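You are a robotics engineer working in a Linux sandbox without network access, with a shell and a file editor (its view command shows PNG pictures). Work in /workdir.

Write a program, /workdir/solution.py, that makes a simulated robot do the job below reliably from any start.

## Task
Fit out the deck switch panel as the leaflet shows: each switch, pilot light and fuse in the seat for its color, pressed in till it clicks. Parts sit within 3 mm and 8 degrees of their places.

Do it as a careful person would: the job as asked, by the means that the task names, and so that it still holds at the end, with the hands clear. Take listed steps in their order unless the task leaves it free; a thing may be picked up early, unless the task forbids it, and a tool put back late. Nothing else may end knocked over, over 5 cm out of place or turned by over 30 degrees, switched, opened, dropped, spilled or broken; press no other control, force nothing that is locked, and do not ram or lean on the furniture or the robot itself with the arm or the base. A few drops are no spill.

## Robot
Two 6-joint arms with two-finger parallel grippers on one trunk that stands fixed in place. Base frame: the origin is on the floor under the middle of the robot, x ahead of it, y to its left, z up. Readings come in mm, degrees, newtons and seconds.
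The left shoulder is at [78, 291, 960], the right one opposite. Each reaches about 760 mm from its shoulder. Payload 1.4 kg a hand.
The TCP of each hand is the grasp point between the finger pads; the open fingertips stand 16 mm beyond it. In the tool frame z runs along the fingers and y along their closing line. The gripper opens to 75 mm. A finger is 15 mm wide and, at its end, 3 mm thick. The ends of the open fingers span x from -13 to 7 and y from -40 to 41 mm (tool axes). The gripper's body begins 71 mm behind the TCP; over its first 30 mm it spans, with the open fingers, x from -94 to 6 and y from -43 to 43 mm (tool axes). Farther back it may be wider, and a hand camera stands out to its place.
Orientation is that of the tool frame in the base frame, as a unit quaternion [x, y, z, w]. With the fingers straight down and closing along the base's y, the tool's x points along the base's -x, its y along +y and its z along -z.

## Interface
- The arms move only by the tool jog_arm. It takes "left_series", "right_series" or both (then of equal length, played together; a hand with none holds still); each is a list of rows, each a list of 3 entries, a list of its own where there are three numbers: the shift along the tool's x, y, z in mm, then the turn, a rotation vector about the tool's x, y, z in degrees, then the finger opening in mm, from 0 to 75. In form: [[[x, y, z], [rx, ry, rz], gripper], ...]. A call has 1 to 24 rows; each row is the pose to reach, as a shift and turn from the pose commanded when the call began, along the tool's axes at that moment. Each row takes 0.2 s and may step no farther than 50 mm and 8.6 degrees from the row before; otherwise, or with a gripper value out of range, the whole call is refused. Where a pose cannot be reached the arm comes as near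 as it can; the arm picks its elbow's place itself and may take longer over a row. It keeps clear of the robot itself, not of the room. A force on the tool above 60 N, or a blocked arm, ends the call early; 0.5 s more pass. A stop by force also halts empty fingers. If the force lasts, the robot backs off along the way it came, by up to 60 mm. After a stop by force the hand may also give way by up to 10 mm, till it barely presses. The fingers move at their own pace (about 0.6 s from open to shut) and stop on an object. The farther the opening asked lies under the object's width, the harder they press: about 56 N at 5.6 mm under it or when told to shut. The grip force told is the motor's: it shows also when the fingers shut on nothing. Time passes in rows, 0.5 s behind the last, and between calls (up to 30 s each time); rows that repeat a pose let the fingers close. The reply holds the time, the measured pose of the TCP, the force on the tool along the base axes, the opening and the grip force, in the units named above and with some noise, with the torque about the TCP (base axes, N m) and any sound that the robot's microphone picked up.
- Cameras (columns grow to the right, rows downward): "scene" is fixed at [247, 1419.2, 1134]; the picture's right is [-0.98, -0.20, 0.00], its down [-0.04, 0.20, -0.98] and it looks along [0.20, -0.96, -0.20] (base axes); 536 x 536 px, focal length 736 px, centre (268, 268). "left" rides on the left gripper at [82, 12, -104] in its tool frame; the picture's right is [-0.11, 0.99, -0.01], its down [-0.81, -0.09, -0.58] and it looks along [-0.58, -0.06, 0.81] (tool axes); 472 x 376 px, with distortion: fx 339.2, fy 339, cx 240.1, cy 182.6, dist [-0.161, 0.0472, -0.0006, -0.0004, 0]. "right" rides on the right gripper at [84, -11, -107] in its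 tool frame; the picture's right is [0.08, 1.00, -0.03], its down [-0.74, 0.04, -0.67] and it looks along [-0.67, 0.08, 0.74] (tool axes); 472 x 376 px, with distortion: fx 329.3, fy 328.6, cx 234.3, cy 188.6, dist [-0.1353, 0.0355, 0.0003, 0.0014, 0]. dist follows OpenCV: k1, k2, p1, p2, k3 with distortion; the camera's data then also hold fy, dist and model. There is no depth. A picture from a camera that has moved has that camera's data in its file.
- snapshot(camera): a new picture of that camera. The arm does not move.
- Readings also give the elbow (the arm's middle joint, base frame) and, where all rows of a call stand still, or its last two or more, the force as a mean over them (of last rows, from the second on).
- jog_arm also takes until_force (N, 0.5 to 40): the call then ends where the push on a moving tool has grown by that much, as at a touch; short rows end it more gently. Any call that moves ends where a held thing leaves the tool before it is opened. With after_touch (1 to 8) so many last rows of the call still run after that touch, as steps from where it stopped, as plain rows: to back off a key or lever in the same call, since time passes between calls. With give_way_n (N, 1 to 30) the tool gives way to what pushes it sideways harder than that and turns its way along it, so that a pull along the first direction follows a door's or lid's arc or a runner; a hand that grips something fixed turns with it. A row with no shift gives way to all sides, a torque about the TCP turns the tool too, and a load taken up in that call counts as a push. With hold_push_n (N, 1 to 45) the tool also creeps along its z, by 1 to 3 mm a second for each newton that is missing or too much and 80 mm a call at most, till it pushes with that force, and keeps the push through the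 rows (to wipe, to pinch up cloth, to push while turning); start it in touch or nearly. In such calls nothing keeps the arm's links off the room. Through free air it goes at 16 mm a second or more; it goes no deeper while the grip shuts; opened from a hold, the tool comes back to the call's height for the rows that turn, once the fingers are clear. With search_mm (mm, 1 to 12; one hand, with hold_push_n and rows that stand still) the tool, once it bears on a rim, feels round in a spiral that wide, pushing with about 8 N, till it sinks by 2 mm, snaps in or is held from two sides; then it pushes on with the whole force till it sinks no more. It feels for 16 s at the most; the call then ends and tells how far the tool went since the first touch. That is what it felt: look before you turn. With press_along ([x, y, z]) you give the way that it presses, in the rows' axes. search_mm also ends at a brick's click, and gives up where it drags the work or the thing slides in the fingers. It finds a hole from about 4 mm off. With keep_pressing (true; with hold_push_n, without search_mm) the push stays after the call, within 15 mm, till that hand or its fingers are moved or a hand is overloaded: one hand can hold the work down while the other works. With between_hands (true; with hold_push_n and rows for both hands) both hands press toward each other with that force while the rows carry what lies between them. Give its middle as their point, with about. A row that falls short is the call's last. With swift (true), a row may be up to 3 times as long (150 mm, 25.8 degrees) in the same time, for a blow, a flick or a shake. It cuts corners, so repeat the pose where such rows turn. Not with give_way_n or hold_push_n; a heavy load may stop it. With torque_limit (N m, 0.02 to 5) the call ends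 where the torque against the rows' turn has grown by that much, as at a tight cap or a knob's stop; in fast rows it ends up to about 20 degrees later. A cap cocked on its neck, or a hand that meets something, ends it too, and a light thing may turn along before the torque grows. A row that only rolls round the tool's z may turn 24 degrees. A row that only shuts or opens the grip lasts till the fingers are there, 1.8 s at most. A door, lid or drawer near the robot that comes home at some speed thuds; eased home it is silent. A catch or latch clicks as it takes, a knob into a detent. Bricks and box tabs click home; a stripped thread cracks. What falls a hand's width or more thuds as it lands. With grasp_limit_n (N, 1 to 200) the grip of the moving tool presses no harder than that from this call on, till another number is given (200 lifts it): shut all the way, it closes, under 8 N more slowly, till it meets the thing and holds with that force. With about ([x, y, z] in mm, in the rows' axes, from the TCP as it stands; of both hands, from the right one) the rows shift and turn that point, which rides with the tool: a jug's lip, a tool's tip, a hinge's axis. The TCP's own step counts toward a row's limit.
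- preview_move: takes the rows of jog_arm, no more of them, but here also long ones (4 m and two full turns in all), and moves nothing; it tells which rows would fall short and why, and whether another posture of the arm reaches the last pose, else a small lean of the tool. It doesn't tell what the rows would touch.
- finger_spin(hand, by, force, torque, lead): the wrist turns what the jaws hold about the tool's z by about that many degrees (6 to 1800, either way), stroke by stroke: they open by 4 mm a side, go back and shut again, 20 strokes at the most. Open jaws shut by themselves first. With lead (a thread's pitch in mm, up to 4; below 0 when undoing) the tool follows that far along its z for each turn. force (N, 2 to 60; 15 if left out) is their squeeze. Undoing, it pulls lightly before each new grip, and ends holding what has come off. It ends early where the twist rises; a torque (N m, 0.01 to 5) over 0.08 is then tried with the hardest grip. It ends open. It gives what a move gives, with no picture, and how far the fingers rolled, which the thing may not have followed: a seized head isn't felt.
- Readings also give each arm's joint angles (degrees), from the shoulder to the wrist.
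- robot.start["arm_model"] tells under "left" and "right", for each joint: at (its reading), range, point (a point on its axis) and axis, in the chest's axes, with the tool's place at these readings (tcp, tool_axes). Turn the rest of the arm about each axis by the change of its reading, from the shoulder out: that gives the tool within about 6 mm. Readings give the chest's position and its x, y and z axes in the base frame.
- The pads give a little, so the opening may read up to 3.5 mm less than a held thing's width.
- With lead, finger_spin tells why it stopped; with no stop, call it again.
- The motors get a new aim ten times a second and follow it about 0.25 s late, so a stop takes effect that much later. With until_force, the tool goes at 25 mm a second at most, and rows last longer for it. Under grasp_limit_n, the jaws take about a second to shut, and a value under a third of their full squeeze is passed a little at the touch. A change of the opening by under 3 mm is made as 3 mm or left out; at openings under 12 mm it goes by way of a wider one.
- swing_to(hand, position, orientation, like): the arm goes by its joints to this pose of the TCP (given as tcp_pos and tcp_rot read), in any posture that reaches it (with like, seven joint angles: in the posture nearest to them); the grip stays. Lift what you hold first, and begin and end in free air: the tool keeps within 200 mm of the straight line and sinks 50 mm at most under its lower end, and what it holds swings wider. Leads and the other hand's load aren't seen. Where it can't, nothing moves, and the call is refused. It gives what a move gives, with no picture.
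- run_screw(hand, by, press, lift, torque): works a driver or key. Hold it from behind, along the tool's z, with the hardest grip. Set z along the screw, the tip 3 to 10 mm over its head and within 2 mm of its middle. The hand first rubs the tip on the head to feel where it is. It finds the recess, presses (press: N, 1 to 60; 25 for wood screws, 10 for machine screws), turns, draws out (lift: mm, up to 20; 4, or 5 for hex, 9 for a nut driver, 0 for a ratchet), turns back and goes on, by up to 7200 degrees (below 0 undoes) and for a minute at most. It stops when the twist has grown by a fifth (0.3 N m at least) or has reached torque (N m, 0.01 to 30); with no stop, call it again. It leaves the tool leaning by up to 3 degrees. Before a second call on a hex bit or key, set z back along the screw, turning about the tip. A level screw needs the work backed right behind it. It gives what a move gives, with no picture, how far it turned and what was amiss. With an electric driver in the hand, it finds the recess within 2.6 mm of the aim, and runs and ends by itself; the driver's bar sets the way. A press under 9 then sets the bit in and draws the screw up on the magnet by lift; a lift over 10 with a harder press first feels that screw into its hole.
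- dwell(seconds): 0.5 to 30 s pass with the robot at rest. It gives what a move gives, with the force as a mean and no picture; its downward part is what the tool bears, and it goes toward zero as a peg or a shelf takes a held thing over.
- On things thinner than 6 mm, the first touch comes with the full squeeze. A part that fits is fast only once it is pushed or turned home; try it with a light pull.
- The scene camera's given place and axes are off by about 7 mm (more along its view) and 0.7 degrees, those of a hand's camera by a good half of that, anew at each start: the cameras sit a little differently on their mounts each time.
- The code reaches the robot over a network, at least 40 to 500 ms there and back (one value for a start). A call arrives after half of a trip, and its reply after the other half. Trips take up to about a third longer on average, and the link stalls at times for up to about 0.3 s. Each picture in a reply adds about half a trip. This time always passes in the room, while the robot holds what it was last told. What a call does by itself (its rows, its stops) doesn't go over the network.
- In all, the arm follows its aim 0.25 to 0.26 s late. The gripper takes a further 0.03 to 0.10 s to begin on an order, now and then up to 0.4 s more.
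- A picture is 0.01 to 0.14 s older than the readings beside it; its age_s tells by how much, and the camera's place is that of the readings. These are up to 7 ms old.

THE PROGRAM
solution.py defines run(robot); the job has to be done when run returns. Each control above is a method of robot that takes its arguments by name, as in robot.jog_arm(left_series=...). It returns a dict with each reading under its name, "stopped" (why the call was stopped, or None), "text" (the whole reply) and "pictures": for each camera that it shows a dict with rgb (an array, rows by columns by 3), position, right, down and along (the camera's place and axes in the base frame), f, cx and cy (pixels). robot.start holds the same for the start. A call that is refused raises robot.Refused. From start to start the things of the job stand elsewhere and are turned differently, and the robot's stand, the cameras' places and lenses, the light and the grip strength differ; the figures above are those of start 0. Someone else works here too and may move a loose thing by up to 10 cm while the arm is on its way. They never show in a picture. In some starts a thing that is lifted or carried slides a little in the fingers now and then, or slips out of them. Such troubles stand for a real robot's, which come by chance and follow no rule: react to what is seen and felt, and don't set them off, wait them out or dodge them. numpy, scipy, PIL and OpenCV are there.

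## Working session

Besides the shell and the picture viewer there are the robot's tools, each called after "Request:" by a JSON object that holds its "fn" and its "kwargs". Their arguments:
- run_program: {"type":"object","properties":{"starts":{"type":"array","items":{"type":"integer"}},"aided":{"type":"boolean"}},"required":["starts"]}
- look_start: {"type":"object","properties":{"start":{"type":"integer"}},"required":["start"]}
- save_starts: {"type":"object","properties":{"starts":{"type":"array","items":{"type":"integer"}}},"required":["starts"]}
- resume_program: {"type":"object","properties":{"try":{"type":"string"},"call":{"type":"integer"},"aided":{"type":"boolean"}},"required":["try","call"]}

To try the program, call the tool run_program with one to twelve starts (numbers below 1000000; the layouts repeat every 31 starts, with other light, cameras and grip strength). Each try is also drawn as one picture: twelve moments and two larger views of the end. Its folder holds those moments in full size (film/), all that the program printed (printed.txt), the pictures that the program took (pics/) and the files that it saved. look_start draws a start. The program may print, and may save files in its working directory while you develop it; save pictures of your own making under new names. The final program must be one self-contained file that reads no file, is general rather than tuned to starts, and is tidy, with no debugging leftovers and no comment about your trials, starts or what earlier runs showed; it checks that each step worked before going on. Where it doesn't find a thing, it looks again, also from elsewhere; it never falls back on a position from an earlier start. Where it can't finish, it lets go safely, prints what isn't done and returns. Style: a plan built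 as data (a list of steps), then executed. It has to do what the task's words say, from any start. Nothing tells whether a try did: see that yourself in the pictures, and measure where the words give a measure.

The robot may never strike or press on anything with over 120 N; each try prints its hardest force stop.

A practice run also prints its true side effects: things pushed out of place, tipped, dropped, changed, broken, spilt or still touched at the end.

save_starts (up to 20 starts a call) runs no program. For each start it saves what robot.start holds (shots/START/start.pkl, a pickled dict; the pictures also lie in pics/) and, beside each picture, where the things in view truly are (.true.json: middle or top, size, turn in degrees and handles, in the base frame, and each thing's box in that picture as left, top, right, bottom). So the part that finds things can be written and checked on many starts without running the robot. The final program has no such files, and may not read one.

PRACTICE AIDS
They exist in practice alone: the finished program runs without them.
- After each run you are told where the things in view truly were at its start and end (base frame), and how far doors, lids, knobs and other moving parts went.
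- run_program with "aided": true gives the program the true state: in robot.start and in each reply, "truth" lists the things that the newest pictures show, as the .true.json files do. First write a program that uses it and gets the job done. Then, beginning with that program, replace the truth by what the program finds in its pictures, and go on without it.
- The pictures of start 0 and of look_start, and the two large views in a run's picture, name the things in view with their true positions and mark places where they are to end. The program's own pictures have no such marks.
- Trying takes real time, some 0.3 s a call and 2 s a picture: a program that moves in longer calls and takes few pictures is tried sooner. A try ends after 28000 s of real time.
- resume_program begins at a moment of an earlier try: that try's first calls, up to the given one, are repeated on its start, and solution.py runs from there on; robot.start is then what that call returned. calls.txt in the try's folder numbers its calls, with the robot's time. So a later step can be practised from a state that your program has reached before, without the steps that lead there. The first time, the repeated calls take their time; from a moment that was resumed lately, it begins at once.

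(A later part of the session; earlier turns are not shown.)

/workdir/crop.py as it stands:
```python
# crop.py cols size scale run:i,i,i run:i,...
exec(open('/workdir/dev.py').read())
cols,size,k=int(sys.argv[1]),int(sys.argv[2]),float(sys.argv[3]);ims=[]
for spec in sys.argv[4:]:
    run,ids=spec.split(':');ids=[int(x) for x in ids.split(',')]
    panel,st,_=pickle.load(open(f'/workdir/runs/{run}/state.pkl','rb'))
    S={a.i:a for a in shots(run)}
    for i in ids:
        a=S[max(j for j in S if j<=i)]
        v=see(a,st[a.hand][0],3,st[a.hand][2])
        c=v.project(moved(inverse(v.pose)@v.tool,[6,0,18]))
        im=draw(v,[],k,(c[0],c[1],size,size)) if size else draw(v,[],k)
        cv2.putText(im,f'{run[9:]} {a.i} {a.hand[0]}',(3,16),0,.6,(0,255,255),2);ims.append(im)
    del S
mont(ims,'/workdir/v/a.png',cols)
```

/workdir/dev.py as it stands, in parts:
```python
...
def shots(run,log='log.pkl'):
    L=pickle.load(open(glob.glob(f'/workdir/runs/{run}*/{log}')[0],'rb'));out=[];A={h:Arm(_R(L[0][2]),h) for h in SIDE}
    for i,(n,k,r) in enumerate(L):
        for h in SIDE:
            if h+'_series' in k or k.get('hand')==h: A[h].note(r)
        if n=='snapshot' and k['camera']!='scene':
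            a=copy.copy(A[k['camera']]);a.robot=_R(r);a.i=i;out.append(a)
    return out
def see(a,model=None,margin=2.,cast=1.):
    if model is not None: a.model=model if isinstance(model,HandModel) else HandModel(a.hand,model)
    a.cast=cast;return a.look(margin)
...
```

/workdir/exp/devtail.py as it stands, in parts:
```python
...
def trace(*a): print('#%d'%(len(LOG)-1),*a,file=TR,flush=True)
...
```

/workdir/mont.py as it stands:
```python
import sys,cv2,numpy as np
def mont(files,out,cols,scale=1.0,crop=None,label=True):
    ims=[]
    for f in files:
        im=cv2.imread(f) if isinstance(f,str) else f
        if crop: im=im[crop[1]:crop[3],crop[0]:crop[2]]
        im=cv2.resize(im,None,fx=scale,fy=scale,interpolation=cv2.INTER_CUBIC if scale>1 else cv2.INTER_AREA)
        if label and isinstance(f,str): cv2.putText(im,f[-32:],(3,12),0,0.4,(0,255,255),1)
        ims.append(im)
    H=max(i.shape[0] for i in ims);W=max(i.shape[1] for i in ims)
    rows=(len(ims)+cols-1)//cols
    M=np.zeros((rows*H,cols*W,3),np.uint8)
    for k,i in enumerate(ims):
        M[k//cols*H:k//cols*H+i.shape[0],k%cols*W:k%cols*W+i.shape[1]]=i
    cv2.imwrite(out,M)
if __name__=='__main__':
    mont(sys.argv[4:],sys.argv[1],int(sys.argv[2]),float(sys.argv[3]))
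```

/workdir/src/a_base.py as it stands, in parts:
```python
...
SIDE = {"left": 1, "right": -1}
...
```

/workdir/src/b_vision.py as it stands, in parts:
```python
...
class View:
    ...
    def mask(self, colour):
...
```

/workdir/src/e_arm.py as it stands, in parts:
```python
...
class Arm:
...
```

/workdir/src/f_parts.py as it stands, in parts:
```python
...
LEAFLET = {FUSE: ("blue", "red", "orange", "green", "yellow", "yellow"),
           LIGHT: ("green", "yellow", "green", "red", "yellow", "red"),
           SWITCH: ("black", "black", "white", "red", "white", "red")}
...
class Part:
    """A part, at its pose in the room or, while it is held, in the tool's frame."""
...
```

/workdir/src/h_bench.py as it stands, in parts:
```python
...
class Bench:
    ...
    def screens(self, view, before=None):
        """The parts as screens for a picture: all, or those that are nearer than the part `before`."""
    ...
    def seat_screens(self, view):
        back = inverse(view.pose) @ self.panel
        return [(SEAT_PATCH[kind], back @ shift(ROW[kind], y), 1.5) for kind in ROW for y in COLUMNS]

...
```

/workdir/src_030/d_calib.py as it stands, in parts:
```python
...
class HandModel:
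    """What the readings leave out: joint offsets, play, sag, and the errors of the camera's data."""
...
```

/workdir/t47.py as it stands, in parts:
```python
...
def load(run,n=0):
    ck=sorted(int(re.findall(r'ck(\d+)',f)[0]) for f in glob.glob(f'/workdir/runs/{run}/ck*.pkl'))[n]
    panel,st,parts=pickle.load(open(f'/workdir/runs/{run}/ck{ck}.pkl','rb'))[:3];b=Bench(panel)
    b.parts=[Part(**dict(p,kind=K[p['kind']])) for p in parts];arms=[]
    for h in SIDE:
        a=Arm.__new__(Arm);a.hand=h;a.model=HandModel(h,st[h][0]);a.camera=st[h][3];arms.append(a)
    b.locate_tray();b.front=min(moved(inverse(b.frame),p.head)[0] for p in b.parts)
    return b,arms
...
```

Request:
{"fn": "run_program", "kwargs": {"starts": [4,5,1,9], "aided": true}}

```text
start 4: the program ran to its end; ended at 4445 s after 2276 calls; force stops 1, the hardest at 60 N; side effects: none; picture: runs/031_start4/film.png
truly, at the start (base frame, mm): rocker switch middle [669.0, 287.0, 760.0], turned 76.0 degrees; pilot light middle [450.0, -181.0, 763.0], turned -13.0 degrees; fuse middle [572.0, -248.0, 767.0], turned -115.0 degrees; rocker switch middle [412.0, 264.0, 760.0], turned -145.0 degrees; pilot light middle [374.0, -321.0, 763.0], turned 10.0 degrees; fuse middle [585.0, -345.0, 767.0], turned 61.0 degrees; rocker switch middle [456.0, 387.0, 760.0], turned 66.0 degrees; pilot light middle [464.0, -279.0, 763.0], turned 61.0 degrees; fuse middle [623.0, -276.0, 767.0], turned 65.0 degrees; rocker switch middle [475.0, 446.0, 760.0], turned 94.0 degrees; pilot light middle [412.0, -251.0, 763.0], turned -114.0 degrees; fuse middle [495.0, -387.0, 767.0], turned -119.0 degrees; rocker switch middle [622.0, 362.0, 760.0], turned 74.0 degrees; pilot light middle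 [502.0, -209.0, 763.0], turned 38.0 degrees; fuse middle [533.0, -317.0, 767.0], turned 65.0 degrees; rocker switch middle [599.0, 469.0, 760.0], turned -81.0 degrees
truly, at the end (base frame, mm): rocker switch middle [541.0, 117.0, 789.0], turned 85.0 degrees; pilot light middle [593.0, 163.0, 791.0], turned 13.0 degrees; fuse middle [636.0, 159.0, 801.0], turned -95.0 degrees; rocker switch middle [545.0, 167.0, 789.0], turned -95.0 degrees; pilot light middle [589.0, 113.0, 791.0], turned 126.0 degrees; fuse middle [391.0, -171.0, 748.0], turned 32.0 degrees; rocker switch middle [536.0, 67.0, 789.0], turned 85.0 degrees; pilot light middle [585.0, 63.0, 791.0], turned 100.0 degrees; fuse middle [627.0, 60.0, 801.0], turned 85.0 degrees; rocker switch middle [532.0, 18.0, 789.0], turned -94.0 degrees; pilot light middle [581.0, 14.0, 791.0], turned 65.0 degrees; fuse middle [623.0, 10.0, 801.0], turned -95.0 degrees; rocker switch middle [528.0, -32.0, 789.0], turned 85.0 degrees; pilot light middle [577.0, -36.0, 791.0], turned -169.0 degrees; fuse middle [548.0, -322.0, 767.0], turned 149.0 degrees; rocker switch middle [524.0, -82.0, 789.0], turned -95.0 degrees
not done: red fuse in seat 2
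not done: yellow fuse in seat 5
not done: yellow fuse in seat 6
real 3401 s cpu 485

start 5: the program ran to its end; ended at 4171 s after 2043 calls; force stops 0; side effects: none; picture: runs/031_start5/film.png
truly, at the start (base frame, mm): rocker switch middle [335.0, 312.0, 760.0], turned 57.0 degrees; pilot light middle [423.0, -326.0, 762.0], turned -153.0 degrees; fuse middle [539.0, -176.0, 766.0], turned -60.0 degrees; rocker switch middle [353.0, 151.0, 760.0], turned 80.0 degrees; pilot light middle [387.0, -264.0, 762.0], turned 177.0 degrees; fuse middle [611.0, -299.0, 766.0], turned 120.0 degrees; rocker switch middle [497.0, 363.0, 760.0], turned -115.0 degrees; pilot light middle [432.0, -238.0, 762.0], turned 0.0 degrees; fuse middle [530.0, -264.0, 766.0], turned -60.0 degrees; rocker switch middle [584.0, 391.0, 760.0], turned -68.0 degrees; pilot light middle [504.0, -361.0, 762.0], turned -34.0 degrees; fuse middle [566.0, -325.0, 766.0], turned 120.0 degrees; pilot light middle [468.0, -299.0, 762.0], turned -17.0 degrees; fuse middle [494.0, -202.0, 766.0], turned 120.0 degrees; rocker switch middle [596.0, 468.0, 760.0], turned -117.0 degrees; pilot light middle [458.0, -387.0, 762.0], turned -22.0 degrees
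truly, at the end (base frame, mm): rocker switch middle [507.0, 124.0, 786.0], turned 90.0 degrees; pilot light middle [551.0, 79.0, 787.0], turned -53.0 degrees; fuse middle [589.0, 169.0, 796.0], turned -90.0 degrees; rocker switch middle [507.0, 168.0, 786.0], turned 90.0 degrees; pilot light middle [551.0, 123.0, 787.0], turned -148.0 degrees; fuse middle [342.0, -207.0, 749.0], turned 168.0 degrees; rocker switch middle [507.0, -11.0, 786.0], turned -90.0 degrees; pilot light middle [551.0, 168.0, 787.0], turned 46.0 degrees; fuse middle [367.0, 55.0, 749.0], turned 119.0 degrees; rocker switch middle [507.0, 34.0, 786.0], turned -90.0 degrees; pilot light middle [550.0, -56.0, 787.0], turned 141.0 degrees; fuse middle [589.0, 34.0, 796.0], turned 90.0 degrees; rocker switch middle [507.0, 79.0, 786.0], turned -90.0 degrees; pilot light middle [551.0, -11.0, 787.0], turned 15.0 degrees; fuse middle [494.0, -206.0, 766.0], turned 88.0 degrees; rocker switch middle [507.0, -55.0, 786.0], turned -90.0 degrees
not done: red fuse in seat 2
not done: orange fuse in seat 3
not done: yellow fuse in seat 5
not done: yellow fuse in seat 6
real 3323 s cpu 544

start 1: the program ran to its end; ended at 4592 s after 2011 calls; force stops 0; side effects: none; picture: runs/031_start1/film.png
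truly, at the start (base frame, mm): rocker switch middle [558.0, 408.0, 764.0], turned 82.0 degrees; pilot light middle [426.0, -321.0, 766.0], turned -133.0 degrees; fuse middle [575.0, -155.0, 770.0], turned -81.0 degrees; rocker switch middle [400.0, 300.0, 764.0], turned -93.0 degrees; pilot light middle [477.0, -313.0, 766.0], turned -121.0 degrees; fuse middle [586.0, -224.0, 770.0], turned 99.0 degrees; rocker switch middle [491.0, 363.0, 764.0], turned 95.0 degrees; pilot light middle [455.0, -174.0, 766.0], turned -21.0 degrees; fuse middle [535.0, -232.0, 770.0], turned 99.0 degrees; rocker switch middle [338.0, 310.0, 764.0], turned -51.0 degrees; pilot light middle [415.0, -252.0, 766.0], turned 140.0 degrees; fuse middle [546.0, -302.0, 770.0], turned -81.0 degrees; rocker switch middle [361.0, 202.0, 764.0], turned -114.0 degrees; pilot light middle [404.0, -182.0, 766.0], turned 34.0 degrees; fuse middle [597.0, -294.0, 770.0], turned -81.0 degrees; rocker switch middle [382.0, 461.0, 764.0], turned -108.0 degrees
truly, at the end (base frame, mm): rocker switch middle [504.0, 126.0, 789.0], turned 89.0 degrees; pilot light middle [547.0, 82.0, 791.0], turned -75.0 degrees; fuse middle [323.0, -401.0, 753.0], turned -22.0 degrees; rocker switch middle [505.0, 170.0, 789.0], turned 89.0 degrees; fuse middle [585.0, 125.0, 799.0], turned 90.0 degrees; rocker switch middle [504.0, 82.0, 789.0], turned 90.0 degrees; pilot light middle [548.0, 170.0, 791.0], turned 12.0 degrees; fuse middle [585.0, 81.0, 800.0], turned 90.0 degrees; rocker switch middle [503.0, -7.0, 789.0], turned -90.0 degrees; pilot light middle [547.0, 38.0, 791.0], turned 154.0 degrees; rocker switch middle [503.0, -51.0, 789.0], turned -90.0 degrees; pilot light middle [326.0, -173.0,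 762.0], turned 126.0 degrees; fuse middle [584.0, -7.0, 799.0], turned -90.0 degrees; rocker switch middle [504.0, 38.0, 789.0], turned -90.0 degrees; pilot light middle [546.0, -51.0, 791.0], turned 39.0 degrees; parts block middle [503.0, -239.0, 757.0], turned -81.0 degrees
not done: blue fuse in seat 1
not done: green fuse in seat 4
not done: yellow fuse in seat 6
not done: yellow light in seat 2
not done: yellow light in seat 5
not done: white switch in seat 5
not done: red switch in seat 6
real 3542 s cpu 576

start 9: the program ran to its end; ended at 3478 s after 1631 calls; force stops 0; side effects: none; picture: runs/031_start9/film.png
truly, at the start (base frame, mm): rocker switch middle [671.0, 309.0, 749.0], turned -57.0 degrees; pilot light middle [396.0, -254.0, 751.0], turned 73.0 degrees; fuse middle [582.0, -253.0, 755.0], turned 90.0 degrees; rocker switch middle [365.0, 313.0, 749.0], turned -78.0 degrees; pilot light middle [397.0, -329.0, 751.0], turned 37.0 degrees; fuse middle [527.0, -328.0, 755.0], turned -90.0 degrees; rocker switch middle [342.0, 441.0, 749.0], turned -125.0 degrees; pilot light middle [452.0, -329.0, 751.0], turned 76.0 degrees; fuse middle [527.0, -178.0, 755.0], turned -90.0 degrees; rocker switch middle [584.0, 391.0, 749.0], turned 91.0 degrees; pilot light middle [452.0, -254.0, 751.0], turned 131.0 degrees; fuse middle [582.0, -328.0, 755.0], turned 90.0 degrees; rocker switch middle [474.0, 329.0, 749.0], turned -54.0 degrees; pilot light middle [451.0, -178.0, 751.0], turned -63.0 degrees; fuse middle [527.0, -253.0, 755.0], turned -93.0 degrees; rocker switch middle [534.0, 487.0, 749.0], turned 115.0 degrees
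truly, at the end (base frame, mm): rocker switch middle [671.0, 309.0, 749.0], turned -57.0 degrees; pilot light middle [557.0, 226.0, 778.0], turned -55.0 degrees; fuse middle [597.0, 229.0, 787.0], turned -85.0 degrees; rocker switch middle [511.0, 222.0, 776.0], turned -85.0 degrees; pilot light middle [574.0, 38.0, 778.0], turned 79.0 degrees; fuse middle [601.0, 183.0, 787.0], turned 95.0 degrees; rocker switch middle [528.0, 34.0, 776.0], turned 95.0 degrees; pilot light middle [417.0, -323.0, 765.0], turned 116.0 degrees; fuse middle [605.0, 136.0, 787.0], turned -85.0 degrees; rocker switch middle [532.0, -13.0, 776.0], turned 95.0 degrees; pilot light middle [453.0, -179.0, 757.0], turned 138.0 degrees; fuse middle [610.0, 88.0, 787.0], turned 95.0 degrees; rocker switch middle [520.0, 128.0, 776.0], turned -85.0 degrees; pilot light middle [561.0, 179.0, 778.0], turned -20.0 degrees; fuse middle [354.0, 116.0, 737.0], turned 0.0 degrees; rocker switch middle [524.0, 81.0, 776.0], turned 95.0 degrees
not done: yellow fuse in seat 6
not done: green light in seat 3
not done: red light in seat 6
not done: black switch in seat 2
real 2699 s cpu 417
```

```bash
cd /workdir; grep -E '!!|glimpse|^#[0-9]+ [a-z]+ (fuse|light|switch)' runs/031_start9/trace.txt | sed -E 's/\.0([,)])/\1/g; s/False/F/g; s/True/T/g; s/, /,/g' | cut -c1-175 | head -120
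```

```text
#129 blue fuse 1 [ 577.8 -254.1  756.6] [-0. -0. 90.] r w29 lean46 seat5 > l w29 lean38 seat1 c15
#144 !! INJECT fuse blue [ 564.  -253.8  808.2]
#149 !! SETBACK injected
#158   glimpse blue [ 547.7 -252.7  750.4] 0.95 3 [(1.87,548,-253,751,-90,-0,-0,F),(1.86,548,-253,751,-89,0,-1,F),(1.86,549,-253,751,-89,-1,-1,F),(1.85,548,-254,751,-89,0,-1,F
#158 blue fuse 1 [ 548.3 -253.5  750.7] [-90.  -0.  -0.] r w29 lean18 (353,105) tilt90 > l w29 lean54 seat1 c16
#194   glimpse blue [351.4 106.9 732. ] 0.94 3 [(1.86,353,107,731,-90,-0,0,F),(1.85,352,107,731,-87,3,-0,F),(1.85,353,107,731,-89,-1,-1,F),(1.82,353,107,730,-86,4,-0,F)]
#194 blue fuse 1 [352.9 106.8 731.3] [-90.  -0.   0.] l w29 lean54 seat1 c10
#235 red fuse 2 [ 522.8 -328.9  756.4] [ 0.  0. 90.] r w29 lean46 seat5 > l w29 lean38 seat2 c15
#256 !! INJECT fuse red [ 512.4 -330.8  812.7]
#261 !! SETBACK injected
#270   glimpse red [ 501.8 -290.3  756.5] 0.5 3 [(1.43,509,-286,751,-88,-1,2,F),(1.42,509,-286,751,-88,-1,2,F),(1.37,510,-286,751,-88,-1,2,F),(1.37,510,-286,751,-88,-1,2,F)]
#270 red fuse 2 [ 509.  -285.7  750.9] [-88.  -1.   2.] r w29 lean20 (353,104) tilt90 > l w29 lean54 seat2 c16
#309   glimpse red [296.9  27.3 742.1] 0.74 3 []
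#318   glimpse red [292.9 -26.2 742.1] 0.76 3 []
#327   glimpse red [352.2 109.6 732. ] 0.89 3 [(1.28,353,109,731,-88,2,-2,F),(0.99,352,109,732,-88,-1,-2,F),(0.86,351,114,738,1,-8,-82,F),(0.84,347,115,742,-1,84,-6,F)]
#327 red fuse 2 [352.8 109.1 731.5] [-88.   2.  -2.] l w29 lean56 seat2 c11
#367 orange fuse 3 [ 521.1 -178.2  757.1] [ 0.  0. 90.] r w29 lean46 seat5 > l w29 lean38 seat3 c15
#403 orange fuse 3 [610.8  40.6 788.2] [ 0.  0. 90.] l w29 lean38 seat3 c7
#452 green fuse 4 [ 576.7 -328.9  756.5] [-0.  0. 90.] r w29 lean46 seat5 > l w29 lean38 seat4 c15
#494 green fuse 4 [610.8  40.6 788.2] [ 0.  0. 90.] l w29 lean38 seat4 c7
#541 yellow fuse 5 [ 522.7 -253.6  756.7] [-0. -0. 90.] r w29 lean46 seat5 c8
#557 !! INJECT fuse yellow [ 510.6 -252.4  796.1]
#562 !! SETBACK injected
#571   glimpse yellow [ 489.  -250.2  750.4] 0.91 3 [(1.43,490,-250,751,-90,0,0,F),(1.14,491,-250,750,-82,-1,-8,F),(0.95,481,-251,758,3,2,-87,F),(0.95,483,-251,751,-88,1,1,F)]
#571 yellow fuse 5 [ 490.  -249.8  751. ] [-90.   0.   0.] r w29 lean18 (353,105) tilt90 > l w29 lean54 seat5 c15
#617   glimpse yellow [351.4 108.8 732. ] 0.86 3 [(1.25,352,109,731,-88,2,-2,F),(0.82,347,114,741,7,81,-6,F),(0.76,348,116,743,1,85,5,F),(0.75,351,113,739,5,-9,-79,F)]
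#617 yellow fuse 5 [ 575.8 -179.6  756.4] [-0.  0. 90.] r w29 lean46 seat5 c8
#635 !! INJECT fuse yellow [ 573.4 -174.5  796.3]
#640 !! SETBACK injected
#649   glimpse yellow [ 550.9 -176.5  756.5] 0.88 3 [(1.53,558,-175,751,-90,-0,-0,F),(1.52,557,-176,751,-89,-1,-0,F),(1.51,558,-175,751,-89,1,-0,F),(1.25,558,-176,750,-85,5,-0
#649 yellow fuse 5 [ 558.2 -175.3  750.9] [-90.  -0.  -0.] r w29 lean18 (396,49) tilt90 > l w29 lean54 seat5 c15
#687   glimpse yellow [397.   53.4 732. ] 0.93 3 [(1.31,397,53,731,-88,-2,-1,F),(0.98,397,53,732,-88,1,2,F),(0.81,396,58,739,1,-5,-85,F),(0.75,395,58,742,-2,84,-5,F)]
#687 yellow fuse 5 [397.3  53.1 731.2] [-88.  -2.  -1.] r w29 lean17 (396,49) tilt90 > l w29 lean54 seat5 c15
#725   glimpse yellow [382.9  60.7 742.1] 0.54 3 [(1.29,397,53,732,-88,-2,-0,F),(1.03,397,53,732,-88,1,-2,F),(0.75,394,59,743,-3,85,-4,F),(0.75,395,58,741,-0,83,7,F)]
#725 yellow fuse 5 [397.4  52.7 731.6] [-88.  -2.  -0.] l w29 lean56 seat5 c11
#769 green light 1 [ 391.2 -254.4  752.5] [ 0. -0. 90.] l w15 lean42 seat1 c7
#792 !! INJECT light green [ 388.4 -245.5  798.6]
#797 !! SETBACK injected
#809   glimpse green [ 390.6 -297.4  754.4] 0.8 3 [(1.68,390,-299,753,-82,-1,-8,F),(1.68,390,-299,753,-81,-0,-9,F),(1.66,391,-298,754,-83,-0,-7,F),(1.66,391,-298,754,-83,-0,-7
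#809 green light 1 [ 390.3 -299.   753.3] [-82.  -1.  -8.] r w17 lean10 (398,53) tilt90 > l w15 lean54 seat1 c16
#848   glimpse green [395.8  51.4 736.1] 0.7 3 [(1.63,396,51,736,-89,0,1,F),(1.62,396,51,736,-88,-0,2,F),(1.62,396,52,735,-89,0,0,F),(1.6,396,51,737,-85,1,5,F)]
#848 green light 1 [396.1  51.2 736.2] [-89.   0.   1.] l w15 lean52 seat1 c10
#888 yellow light 2 [ 446.4 -179.1  752.5] [ 0.  0. 90.] l w15 lean34 seat2 c6
#910    !! SLID 3.3 [0.62,1.22,1.18,0.83,0.54,0.45,0.47,0.33,0.46,0.41,0.31,0.29,0.22]
#915    !! SLID 3.6 [1.16,1.34,1.5,1.01,0.83,0.76,0.74,0.64,0.68,0.47,0.58,0.44,0.44]
#921 !! RIM
#932 green light 3 [ 447.1 -329.1  752.4] [-0. -0. 90.] r w15 lean46 seat3 c8
#947 !! INJECT light green [ 445.4 -328.9  801.2]
#952 !! SETBACK injected
#1166 red light 4 [ 391.  -179.   752.4] [-0. -0. 90.] l w15 lean28 seat4 c5
#1322 yellow light 5 [ 391.5 -329.1  752.8] [-0.  0. 90.] r w15 lean34 seat5 c6
#1358 red light 6 [ 446.6 -253.9  752.5] [-0. -0. 90.] r w15 lean30 seat6 c5
#1372 !! INJECT light red [ 442.  -257.1  812.9]
#1377 !! SETBACK injected
#1377 black switch 1 [361.5 313.5 753.3] [-0.  0. 90.] l w19 lean18 seat1 c4
#1394 !! INJECT switch black [363.5 317.1 811.2]
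#1399 !! SETBACK injected
#1408   glimpse black [363.  317.3 753.2] 0.91 3 [(1.93,365,318,753,-0,-0,90,F),(1.93,365,318,753,-0,0,90,F),(1.93,365,318,753,-0,-0,90,F),(1.63,364,318,733,1,2,-88,F)]
#1408 black switch 1 [364.8 318.  752.9] [-0. -0. 90.] l w19 lean18 seat1 c4
#1441 white switch 3 [470.2 329.  752.6] [-0.  0. 90.] l w19 lean18 seat3 c4
#1468 red switch 4 [530.7 487.5 752.6] [-0.  0. 90.] l w19 lean20 seat4 c4
#1505 white switch 5 [337.9 440.6 753.4] [ 0.  0. 90.] l w19 lean22 seat5 c5
#1517    !! SLID 3.1 [1.42,1.86,1.88,1.91,1.25,0.93,0.77,0.7,0.58,0.57,0.43,0.47,0.4]
#1518 !! INJECT switch white [333.6 442.2 815.4]
#1523 !! SETBACK injected
#1532   glimpse white [362.2 471.5 740.9] 0.91 3 [(1.9,365,472,741,-0,81,9,F),(1.9,365,472,741,-0,82,8,F),(1.9,365,472,741,-0,82,8,F),(1.53,357,460,733,4,-13,-76,F)]
#1532 white switch 5 [365.2 471.6 741.1] [-0. 81.  9.] l w37 lean17 (328,304) tilt83 > l w30 lean44 seat5 c12
#1567   glimpse white [328.2 306.4 740.9] 0.92 3 [(1.92,329,306,741,-0,81,9,F),(1.91,330,307,741,-0,82,8,F),(1.91,330,307,741,-0,82,8,F),(1.91,330,307,741,-0,82,8,F)]
#1567 white switch 5 [329.1 306.3 741.4] [-0. 81.  9.] l w30 lean42 seat5 c7
#1598 red switch 6 [581.3 391.4 752.4] [-0. -0. 90.] l w19 lean30 seat6 c5
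```

```bash
cd /workdir && cat > ev.sh <<'E'
#!/bin/bash
grep -E '!!|glimpse|^#[0-9]+ [a-z]+ (fuse|light|switch)' runs/$1/trace.txt | awk -v a=${2:-0} -v b=${3:-99999} '{n=substr($1,2)+0} n>=a && n<=b' | grep -v 'SETBACK injected' | sed -E 's/\.0([,)])/\1/g; s/([0-9]{2})\.[0-9]? /\1 /g; s/([0-9]{2})\.[0-9 ]?\]/\1]/g; s/\[ ?-?0\. +-?0\. +90\] //; s/False/F/g; s/True/T/g; s/, /,/g; s/ +/ /g; s/(\([^()]*\),\([^()]*\)),.*/\1/; s/; the commanded.*//' | cut -c1-${4:-130}
E
chmod +x ev.sh; ./ev.sh 031_start4 0 1300; grep found runs/031_start9/trace.txt | cut -c1-300
```

```text
#125 blue fuse 1 [ 569 -247 770] r w31 lean38 seat5 > l w31 lean46 seat1 c15
#154 !! RIM
#170 blue fuse 1 [616 -39 804 ] l w31 lean46 seat1 c8
#220 red fuse 2 [ 582 -345 770] r w31 lean38 seat5 > l w31 lean46 seat2 c15
#237 !! INJECT fuse red [ 576 -343 819]
#251 glimpse red [ 582 -344 770] 0.95 3 [(1.76,583,-344,771,2,-0,88,T),(1.76,583,-345,771,2,0,88,T)
#251 red fuse 2 [ 582 -344 770] [ 2. -0. 88] r w31 lean38 seat5 > l w31 lean46 seat2 c15
#265 !! INJECT fuse red [ 573 -343 827]
#279 glimpse red [ 604 -306 774] 0.88 3 [(1.72,605,-307,775,-1,89,1,F),(1.72,605,-307,775,-1,89,1,F)
#279 red fuse 2 [ 605 -307 774] [-1. 89 1.] r w9 lean-41 (374,-120) tilt24 c5
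#317 glimpse red [ 380 -163 744] 0.45 3 []
#447 glimpse red [ 381 -163 744] 0.83 3 []
#567 orange fuse 3 [ 620 -274 770] r w31 lean38 seat5 > l w31 lean46 seat3 c15
#676 glimpse red [ 371 -168 755] 0.96 3 []
#757 orange fuse 3 [616 -39 804 ] l w31 lean46 seat3 c8
#804 green fuse 4 [ 493 -387 770] r w31 lean46 seat4 c8
#841 yellow fuse 5 [ 544 -414 770] r w31 lean38 seat5 c6
#859 !! INJECT fuse yellow [ 539 -409 835]
#864 yellow fuse 5 [ 531 -317 770] r w31 lean38 seat5 c6
#879 !! INJECT fuse yellow [ 521 -318 811 ]
#884 green light 1 [ 448 -181 766] l w16 lean34 seat1 c5
#931 yellow light 2 [ 498 -208 766] l w16 lean46 seat2 c8
#953 !! SLID 3.9 [0.89,0.55,0.59,0.77,1.04,1.67,1.63,1.19,1.07,1.05,0.7,0.72,0.55]
#954 !! INJECT light yellow [ 497 -201 818]
#971 glimpse yellow [ 489 -217 766] 0.8 3 [(1.56,490,-217,768,-1,0,89,T),(1.56,488,-218,771,1,-0,89,T)
#971 yellow light 2 [ 370 -319 766] r w16 lean46 seat2 c8
#987 !! INJECT light yellow [ 360 -318 827]
#1001 glimpse yellow [ 338 -385 748] 0.64 3 [(1.62,338,-385,748,-89,-0,1,F),(1.56,338,-385,749,-86,1,4,F)
#1001 yellow light 2 [ 338 -385 748] [-89 -0. 1.] r w29 lean-12 (377,-132) tilt90 > r w16 lean54 seat2 c14
#1033 glimpse yellow [ 532 -302 769] 0.81 3 [(0.84,551,-321,768,-75,-0,15,F),(0.8,547,-319,770,-72,0,18,F)
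#1039 glimpse yellow [ 376 -130 748] 0.61 3 []
#1057 glimpse yellow [ 543 -407 769] 0.57 3 [(1.04,542,-423,769,-73,0,17,F),(1.02,540,-425,769,-70,-0,20,F)
#1080 glimpse yellow [ 553 -441 750] 0.5 3 [(1.08,550,-408,770,-70,0,20,F),(1.07,551,-408,769,-69,0,21,F)
#1172 yellow light 2 [ 489 -216 768] [-1. 0. 89] l w16 lean48 seat2 c8
#1180 !! SETBACK the part is not where it was
#1192 glimpse yellow [ 488 -216 766] 0.77 3 [(1.72,489,-217,771,-53,1,37,F),(1.61,489,-218,771,2,-1,87,T)
#1199 glimpse yellow [ 530 -308 781] 0.53 3 [(0.9,536,-313,768,-67,1,23,F),(0.8,550,-320,770,-66,1,24,F)
#1209 glimpse yellow [ 547 -407 769] 0.7 3 [(1.07,536,-424,780,9,-4,81,F),(1.03,551,-411,768,-70,-0,20,F)
#1215 glimpse yellow [ 548 -319 769] 0.65 3 [(0.87,536,-312,770,-67,0,23,F),(0.77,530,-309,781,-5,1,85,F)
#1222 glimpse yellow [ 568 -415 748] 0.64 3 [(1,541,-423,771,-75,0,15,F),(0.95,541,-425,769,-79,-0,11,F)
#1249 glimpse yellow [ 532 -424 781] 0.62 3 [(1.08,537,-419,779,1,-1,89,F),(1.08,535,-425,781,12,1,78,F)
#1268 glimpse yellow [ 377 -129 748] 0.67 3 [(1.47,378,-129,751,-84,0,-6,F),(1.46,378,-129,750,-84,-0,-6,F)
#1268 yellow light 2 [ 377 -129 750] [-84 0. -6.] r w29 lean-12 (377,-133) tilt90 > r w16 lean54 seat2 c15
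#1293 !! SLID 3.6 [0.89,1.65,1.65,1.6,0.84,0.62,0.59,0.58,0.46,0.5,0.46,0.29,0.2]
#110   found switch 6 [('black', None, 361.0, 313.0, 0.95), ('black', None, 669.0, 309.0, 0.93), ('red', -5, 581.0, 391.0, 0.87), ('white', None, 338.0, 441.0, 0.83), ('white', None, 470.0, 329.0, 0.79), ('red', -5, 531.0, 488.0, 0.79)] missing []
#129   found fuse 12 [('yellow', 44, 523.0, -254.0, 0.9), ('red', 2, 523.0, -329.0, 0.88), ('blue', 226, 578.0, -254.0, 0.85), ('green', 99, 577.0, -329.0, 0.84), ('orange', 23, 521.0, -178.0, 0.8), ('yellow', 43, 576.0, -180.0, 0.63)] missing []
#129   found light 12 [('red', -1, 447.0, -254.0, 0.9), ('green', 121, 447.0, -329.0, 0.88), ('green', 121, 391.0, -254.0, 0.82), ('yellow', 44, 446.0, -179.0, 0.79), ('red', -2, 391.0, -179.0, 0.75), ('yellow', 44, 391.0, -329.0, 0.68)] missing []
```

```bash
cd /workdir && python crop.py 4 0 0.75 031_start4:311,313,315,317,967,969,971,1037 031_start9:325,615,956,1377
```

```text
(no output)
```

View /workdir/v/a.png

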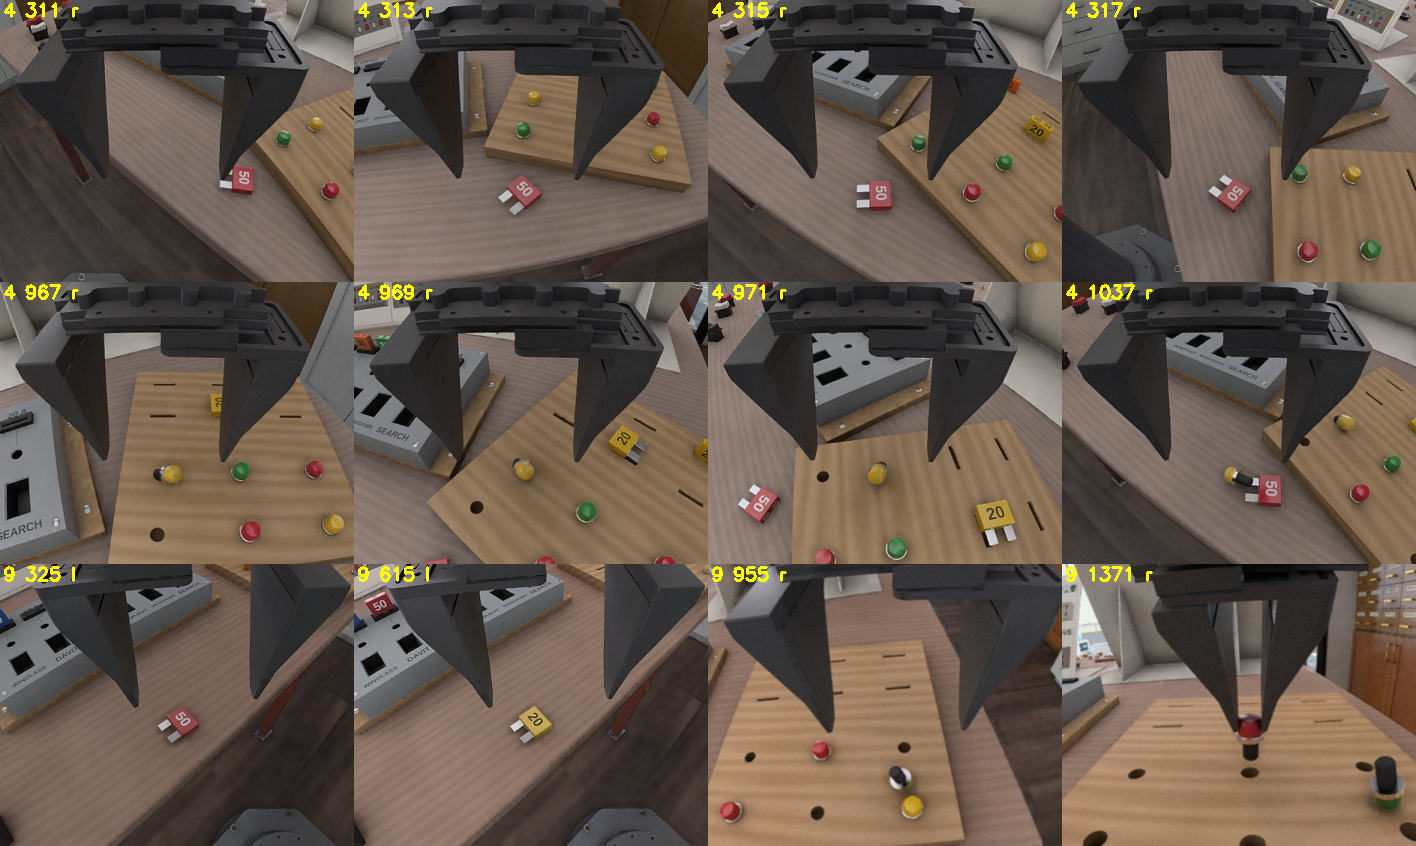

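```bash
cd /workdir && cat > t50.py <<'E'
exec(open('/workdir/dev.py').read())
import re
K={k.name:k for k in LEAFLET}
def bench_at(run,i):
    ck=max(c for c in (int(re.findall(r'ck(\d+)',f)[0]) for f in glob.glob(f'/workdir/runs/{run}/ck*.pkl')) if c<=i)
    panel,st,parts,more=pickle.load(open(f'/workdir/runs/{run}/ck{ck}.pkl','rb'));b=Bench(panel);b.tray,b.front,b.last_seen=more
    b.parts=[Part(**dict(p,kind=K[p['kind']])) for p in parts];arms=[]
    for h in SIDE:
        a=Arm.__new__(Arm);a.hand=h;a.model=HandModel(h,st[h][0]);a.camera=st[h][3];arms.append(a)
    return b,st,arms
if __name__=='__main__':
  ims=[]
  for spec in sys.argv[1:]:
    run,ids=spec.split(':');S={a.i:a for a in shots(run)}
    for x in ids.split(','):
        i,col=x.split('=');a=S[int(i)];b,st,_=bench_at(run,a.i)
        v=see(a,st[a.hand][0],3,st[a.hand][2]);v.screens+=b.screens(v)+b.seat_screens(v)
        h,s,val=v.hsv
        ims.append(np.vstack([im[::-1,::-1][130:330,110:370] for im in (np.uint8(v.rgb[...,::-1].clip(0,255)),np.uint8(np.dstack([v.mask('black')*255,s*200,v.mask(col)*255])))]))
    print([t for t in a.robot.start['truth']][:2])
  mont(ims,'v/a.png',5)
E
python t50.py 031_start4:313=red,1037=yellow 031_start9:325=red,615=yellow,955=green
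```

```text
[{'name': 'rocker switch', 'centre': [669.0, 287.0, 760.0], 'size': [27.0, 39.0, 35.0], 'yaw': 76.0, 'tilt': 0, 'foot_top_z': [743.0, 778.0]}, {'name': 'pilot light', 'centre': [593.0, 163.0, 791.0], 'size': [18.0, 18.0, 30.0], 'yaw': 13.0, 'tilt': 0, 'foot_top_z': [776.0, 806.0]}]
[{'name': 'rocker switch', 'centre': [671.0, 309.0, 749.0], 'size': [25.0, 37.0, 33.0], 'yaw': -57.0, 'tilt': 0, 'foot_top_z': [732.0, 765.0]}, {'name': 'pilot light', 'centre': [557.0, 226.0, 778.0], 'size': [17.0, 17.0, 28.0], 'yaw': -55.0, 'tilt': 0, 'foot_top_z': [763.0, 792.0]}]
```

View /workdir/v/a.png

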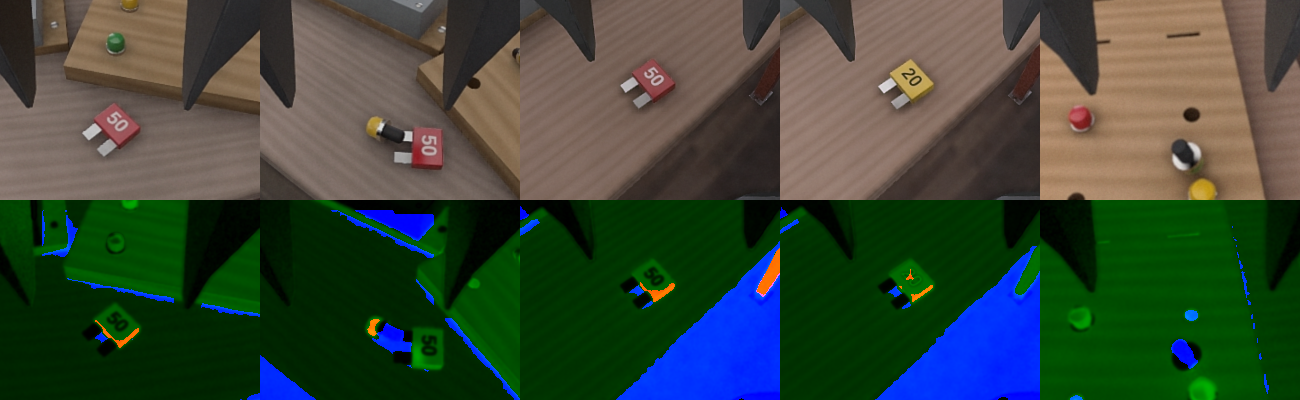

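```bash
cd /workdir && ./ev.sh 031_start1 0 9999 105 | awk '!/glimpse/ || $0 ~ /\[\(1\.[1-9]/' | head -90
```

```text
#133 blue fuse 1 [ 573 -153 771] r w27 lean32 seat5 > l w27 lean36 seat1 c12
#153 !! INJECT fuse blue [ 570 -152 821]
#167 glimpse blue [ 575 -134 775] 0.93 3 [(1.8,575,-135,776,-1,89,0,F),(1.8,575,-135,776,-0,90,0,F)
#167 blue fuse 1 [ 575 -134 776] [-1. 89 0.] r w32 lean-35 (334,-407) tilt90 c5
#203 glimpse blue [ 325 -396 748] 0.92 3 [(1.88,325,-395,747,-88,-1,2,F),(1.87,326,-396,746,-88,-0,2,F)
#203 red fuse 2 [ 584 -223 771] r w27 lean32 seat5 > l w27 lean36 seat2 c12
#218 !! INJECT fuse red [ 575 -223 810]
#232 glimpse red [ 596 -221 766 ] 0.95 3 [(1.89,597,-222,766,-88,-1,-2,F),(1.88,598,-222,766,-88,-1,-2,F)
#232 red fuse 2 [ 596 -221 765] [-88 -1. -2.] r w27 lean20 (331,16) tilt90 > l w27 lean54 seat2 c15
#247 !! SLID 5.3 [1.01,0.82,0.9,0.88,1.2,1.31,1.69,1.61,1.57,1.38,1.28,1.06,0.82]
#270 glimpse red [331 18 748] 0.9 3 [(1.86,333,18,748,-88,2,-0,F),(1.84,333,18,748,-89,1,1,F)
#270 red fuse 2 [333 17 748] [-88 2. -0.] l w27 lean54 seat2 c11
#307 orange fuse 3 [ 533 -231 771] r w27 lean48 seat3 c9
#325 !! INJECT fuse orange [ 527 -237 821]
#339 glimpse orange [ 539 -206 766 ] 0.9 3 [(1.62,541,-206,766,-89,-0,1,F),(1.62,541,-206,766,-89,-0,1,F)
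#339 orange fuse 3 [ 540 -205 766 ] [-89 -0. 1.] r w32 lean18 (332,-67) tilt90 > r w27 lean54 seat3 c15
#355 !! jog_arm stopped in row 6 (right hand): the held thing left the tool
#359 !! SETBACK stopped in row 6 (right hand): the held thing left the tool
#368 glimpse orange [ 526 -205 766 ] 0.9 3 [(1.62,529,-206,767,-89,1,0,F),(1.59,529,-205,766,-89,-0,1,F)
#368 orange fuse 3 [ 528 -206 766] [-89 1. 0.] r w32 lean19 (332,-67) tilt90 > r w27 lean54 seat3 c15
#403 glimpse orange [332 -62 748] 0.79 3 [(1.74,333,-60,749,-89,1,1,F),(1.73,333,-60,749,-89,0,0,F)
#403 orange fuse 3 [333 -60 748] [-89 1. 1.] r w27 lean54 seat3 c11
#448 green fuse 4 [ 544 -301 772 ] r w27 lean40 seat4 c7
#462 !! INJECT fuse green [ 542 -301 834]
#476 glimpse green [ 532 -299 766 ] 0.91 3 [(1.77,533,-299,767,-89,0,1,F),(1.77,533,-300,767,-88,-1,1,F)
#476 green fuse 4 [ 533 -299 767] [-89 0. 1.] r w27 lean19 (334,96) tilt90 > l w27 lean54 seat4 c14
#516 glimpse green [332 96 748] 0.93 3 [(1.89,333,97,748,-89,1,0,F),(1.86,333,97,748,-87,3,1,F)
#516 yellow fuse 5 [ 519 -161 772] r w27 lean32 seat5 c6
#534 !! INJECT fuse yellow [ 521 -164 828]
#548 glimpse yellow [ 511 -163 766 ] 0.9 3 [(1.68,514,-164,767,-90,-0,0,F),(1.67,513,-163,766,-90,0,0,F)
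#548 yellow fuse 5 [ 513 -163 766] [-90 -0. 0.] r w27 lean18 (371,-3) tilt90 > l w27 lean54 seat5 c15
#583 glimpse yellow [368 -5.2 754] 0.61 3 [(1.13,369,-5,756,3,-7,-82,F),(1.12,371,-5,754,5,4,-84,F)
#583 yellow fuse 5 [369 -5.3 755] [ 3. -7. -82] l w8 lean-35 (339,380) tilt122 c5
#592 !! SETBACK the part is not where it was
#604 glimpse yellow [368 -5.2 754] 0.64 3 [(1.14,370,-4,756,3,-7,-82,F),(1.05,371,-4,757,-3,7,-82,F)
#604 yellow fuse 5 [370 -3.6 755] [ 3. -7. -82] l w8 lean-35 (339,380) tilt122 c5
#613 !! SETBACK the part is not where it was
#625 glimpse yellow [367 -5. 754] 0.6 3 [(1.13,372,0,750,-80,-4,-9,F),(1.04,368,-6,757,-2,81,9,F)
#625 yellow fuse 5 [ 595 -292 772] r w27 lean32 seat5 c6
#668 green light 1 [ 452 -173 767] l w14 lean34 seat1 c5
#709 yellow light 2 [ 399 -180 768] l w14 lean28 seat2 c5
#728 !! INJECT light yellow [ 391 -175 806]
#745 glimpse yellow [ 400 -177 768] 0.85 3 [(1.66,392,-179,782,1,0,89,F),(1.63,392,-179,782,5,-3,84,F)
#745 yellow light 2 [ 392 -179 782] [ 1. 0. 89] l w14 lean28 seat2 c5
#764 !! SLID 4.9 [0.86,0.89,0.75,0.72,1.06,1.81,1.85,1.78,1.7,1.08,0.9,0.72,0.49]
#765 !! INJECT light yellow [ 384 -178 848]
#782 glimpse yellow [ 394 -177 768] 0.79 3 [(1.68,386,-180,782,1,6,84,F),(1.67,387,-180,782,7,-0,83,F)
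#782 yellow light 2 [ 385 -180 782] [ 1. 6. 84] l w14 lean32 seat2 c6
#808 !! INJECT light yellow [ 382 -184 828]
#825 glimpse yellow [ 390 -181 768] 0.82 3 [(1.58,382,-184,782,4,5,83,F),(1.58,382,-185,782,5,4,84,F)
#825 yellow light 2 [ 381 -184 782 ] [ 4. 5. 83] l w14 lean28 seat2 c5
#841 !! SLID 4.7 [0.77,1.53,1.32,0.96,0.72,0.53,0.44,0.25,0.26,0.25,0.31,0.16,0.19]
#842 !! INJECT light yellow [ 375 -182 842]
#953 yellow light 2 [ 475 -312 768] r w14 lean40 seat2 c7
#973 !! INJECT light yellow [ 462 -312 814]
#987 glimpse yellow [ 529 -273 771] 0.72 3 [(1.87,533,-273,772,-74,-0,16,F),(1.87,533,-273,772,-74,0,16,F
#1090 yellow light 2 [ 533 -272 772 ] [-74 -0. 16] r w16 lean16 (333,39) tilt90 > l w14 lean54 seat2 c16
#1107 !! SLID 3.8 [0.98,1.88,1.85,1.05,1.07,0.79,0.85,0.73,0.68,0.62,0.5,0.51,0.53]
#1133 glimpse yellow [333 37 752] 0.78 3 [(1.72,334,38,752,-84,-0,-6,F),(1.71,334,38,753,-85,-0,-5,F)
#1273 yellow light 2 [333 38 752] [-84 -0. -6.] r w16 lean12 (333,40) tilt90 > l w14 lean54 seat2 c14
#1298 green light 3 [ 422 -320 768] r w14 lean34 seat3 c5
#1331 red light 4 [ 412 -251 767] r w14 lean28 seat4 c5
#1361 red light 6 [ 462 -243 768 ] r w14 lean20 seat6 c4
#1396 black switch 1 [395 300 768] l w18 lean18 seat1 c4
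#1414 !! jog_arm stopped in row 6 (left hand): the held thing left the tool
#1418 !! SETBACK stopped in row 6 (left hand): the held thing left the tool
#1427 glimpse black [396 298 768] 0.9 3 [(1.93,398,299,769,0,-0,90,F),(1.93,398,299,769,-0,0,90,F)
#1427 black switch 1 [398 298 768] l w18 lean18 seat1 c4
#1441 !! INJECT switch black [394 296 833 ]
#1455 glimpse black [378 270 757] 0.89 3 [(1.92,381,269,757,0,81,9,F),(1.92,381,269,757,0,81,9,F)
#1455 black switch 1 [381 268 756] [ 0. 81 9.] l w35 lean-39 (394,135) tilt0 > l w18 lean18 seat1 c11
#1482 black switch 1 [393 140 768] l w18 lean18 seat1 c4
#1496 !! SLID 3.8 [1.31,1.07,1.12,1.15,1.41,1.9,1.72,1.52,1.56,1.47,1.28,1.18,1.13]
#1520 black switch 2 [552 407 768] l w18 lean20 seat2 c4
#1543 !! INJECT switch black [545 412 826]
#1557 glimpse black [550 407 762] 0.89 3 [(1.91,547,412,768,0,0,90,F),(1.91,547,412,768,-0,-0,90,F)
#1557 black switch 2 [547 411 767] l w18 lean18 seat2 c4
#1605 white switch 3 [357 201 768] l w18 lean18 seat3 c4
#1620 !! INJECT switch white [354 206 834]
#1634 glimpse white [380 257 762] 0.8 3 [(1.92,379,247,751,-0,0,-89,F),(1.92,380,248,751,2,-0,-88,F)
#1634 white switch 3 [379 247 750] [ -0. 0. -89] l w23 lean-41 (332,390) tilt115 c5
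#1676 glimpse white [321 314 768] 0.82 3 [(1.79,323,314,769,-0,0,89,F),(1.79,323,314,770,-0,0,90,F)
#1676 white switch 3 [486 363 768 ] l w18 lean18 seat3 c4
#1718 red switch 4 [377 462 768] l w18 lean20 seat4 c5
#1752 white switch 5 [322 314 769] [-0. 0. 89] l w28 lean24 seat5 c5
#1795 white switch 5 [501 -5.9 793] r w18 lean22 seat5 c5
#1831 white switch 5 [501 -5.9 793] r w18 lean22 seat5 c5
#1864 red switch 6 [334 309 769] l w18 lean28 seat6 c5
#1873 !! SETBACK the part is not where it was
#1890 !! jog_arm None ["left hand out of reach,approached as far as the arm can: row 23 (row 23: the arm 
```

```bash
cd /workdir && grep -l 'LAY' t*.py | tail -4; python - <<'E'
import pickle
L=pickle.load(open('/workdir/layouts.pkl','rb'));print(type(L),len(L));k=list(L)[0];print(k,str(L[k])[:900])
E
```

```text
t29.py
t4.py
t6.py
t8.py
<class 'dict'> 31
0 {'panel': (np.float64(548.0), np.float64(156.0), 6), 'sc': np.float64(1.146067415730337), 'zt': 744.0, 'F': array([[ 526.        , -294.        ],
       [ 511.98254765, -214.50307732],
       [ 497.9650953 , -135.00615464],
       [ 584.96593773, -283.60271423],
       [ 570.94848538, -204.10579156],
       [ 556.93103303, -124.60886888]]), 'L': array([[ 388.06896697, -318.39113112],
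       [ 374.05151462, -238.89420844],
       [ 360.03406227, -159.39728577],
       [ 447.10295739, -307.98184583],
       [ 433.08550504, -228.48492316],
       [ 419.06805268, -148.98800048]]), 'S': array([[506., 458., -30.],
       [540., 400., -15.],
       [377., 490., -11.],
       [357., 418., -16.],
       [509., 538.,  -4.],
       [423., 328.,  17.]]), 'a': np.float64(10.0)}
```

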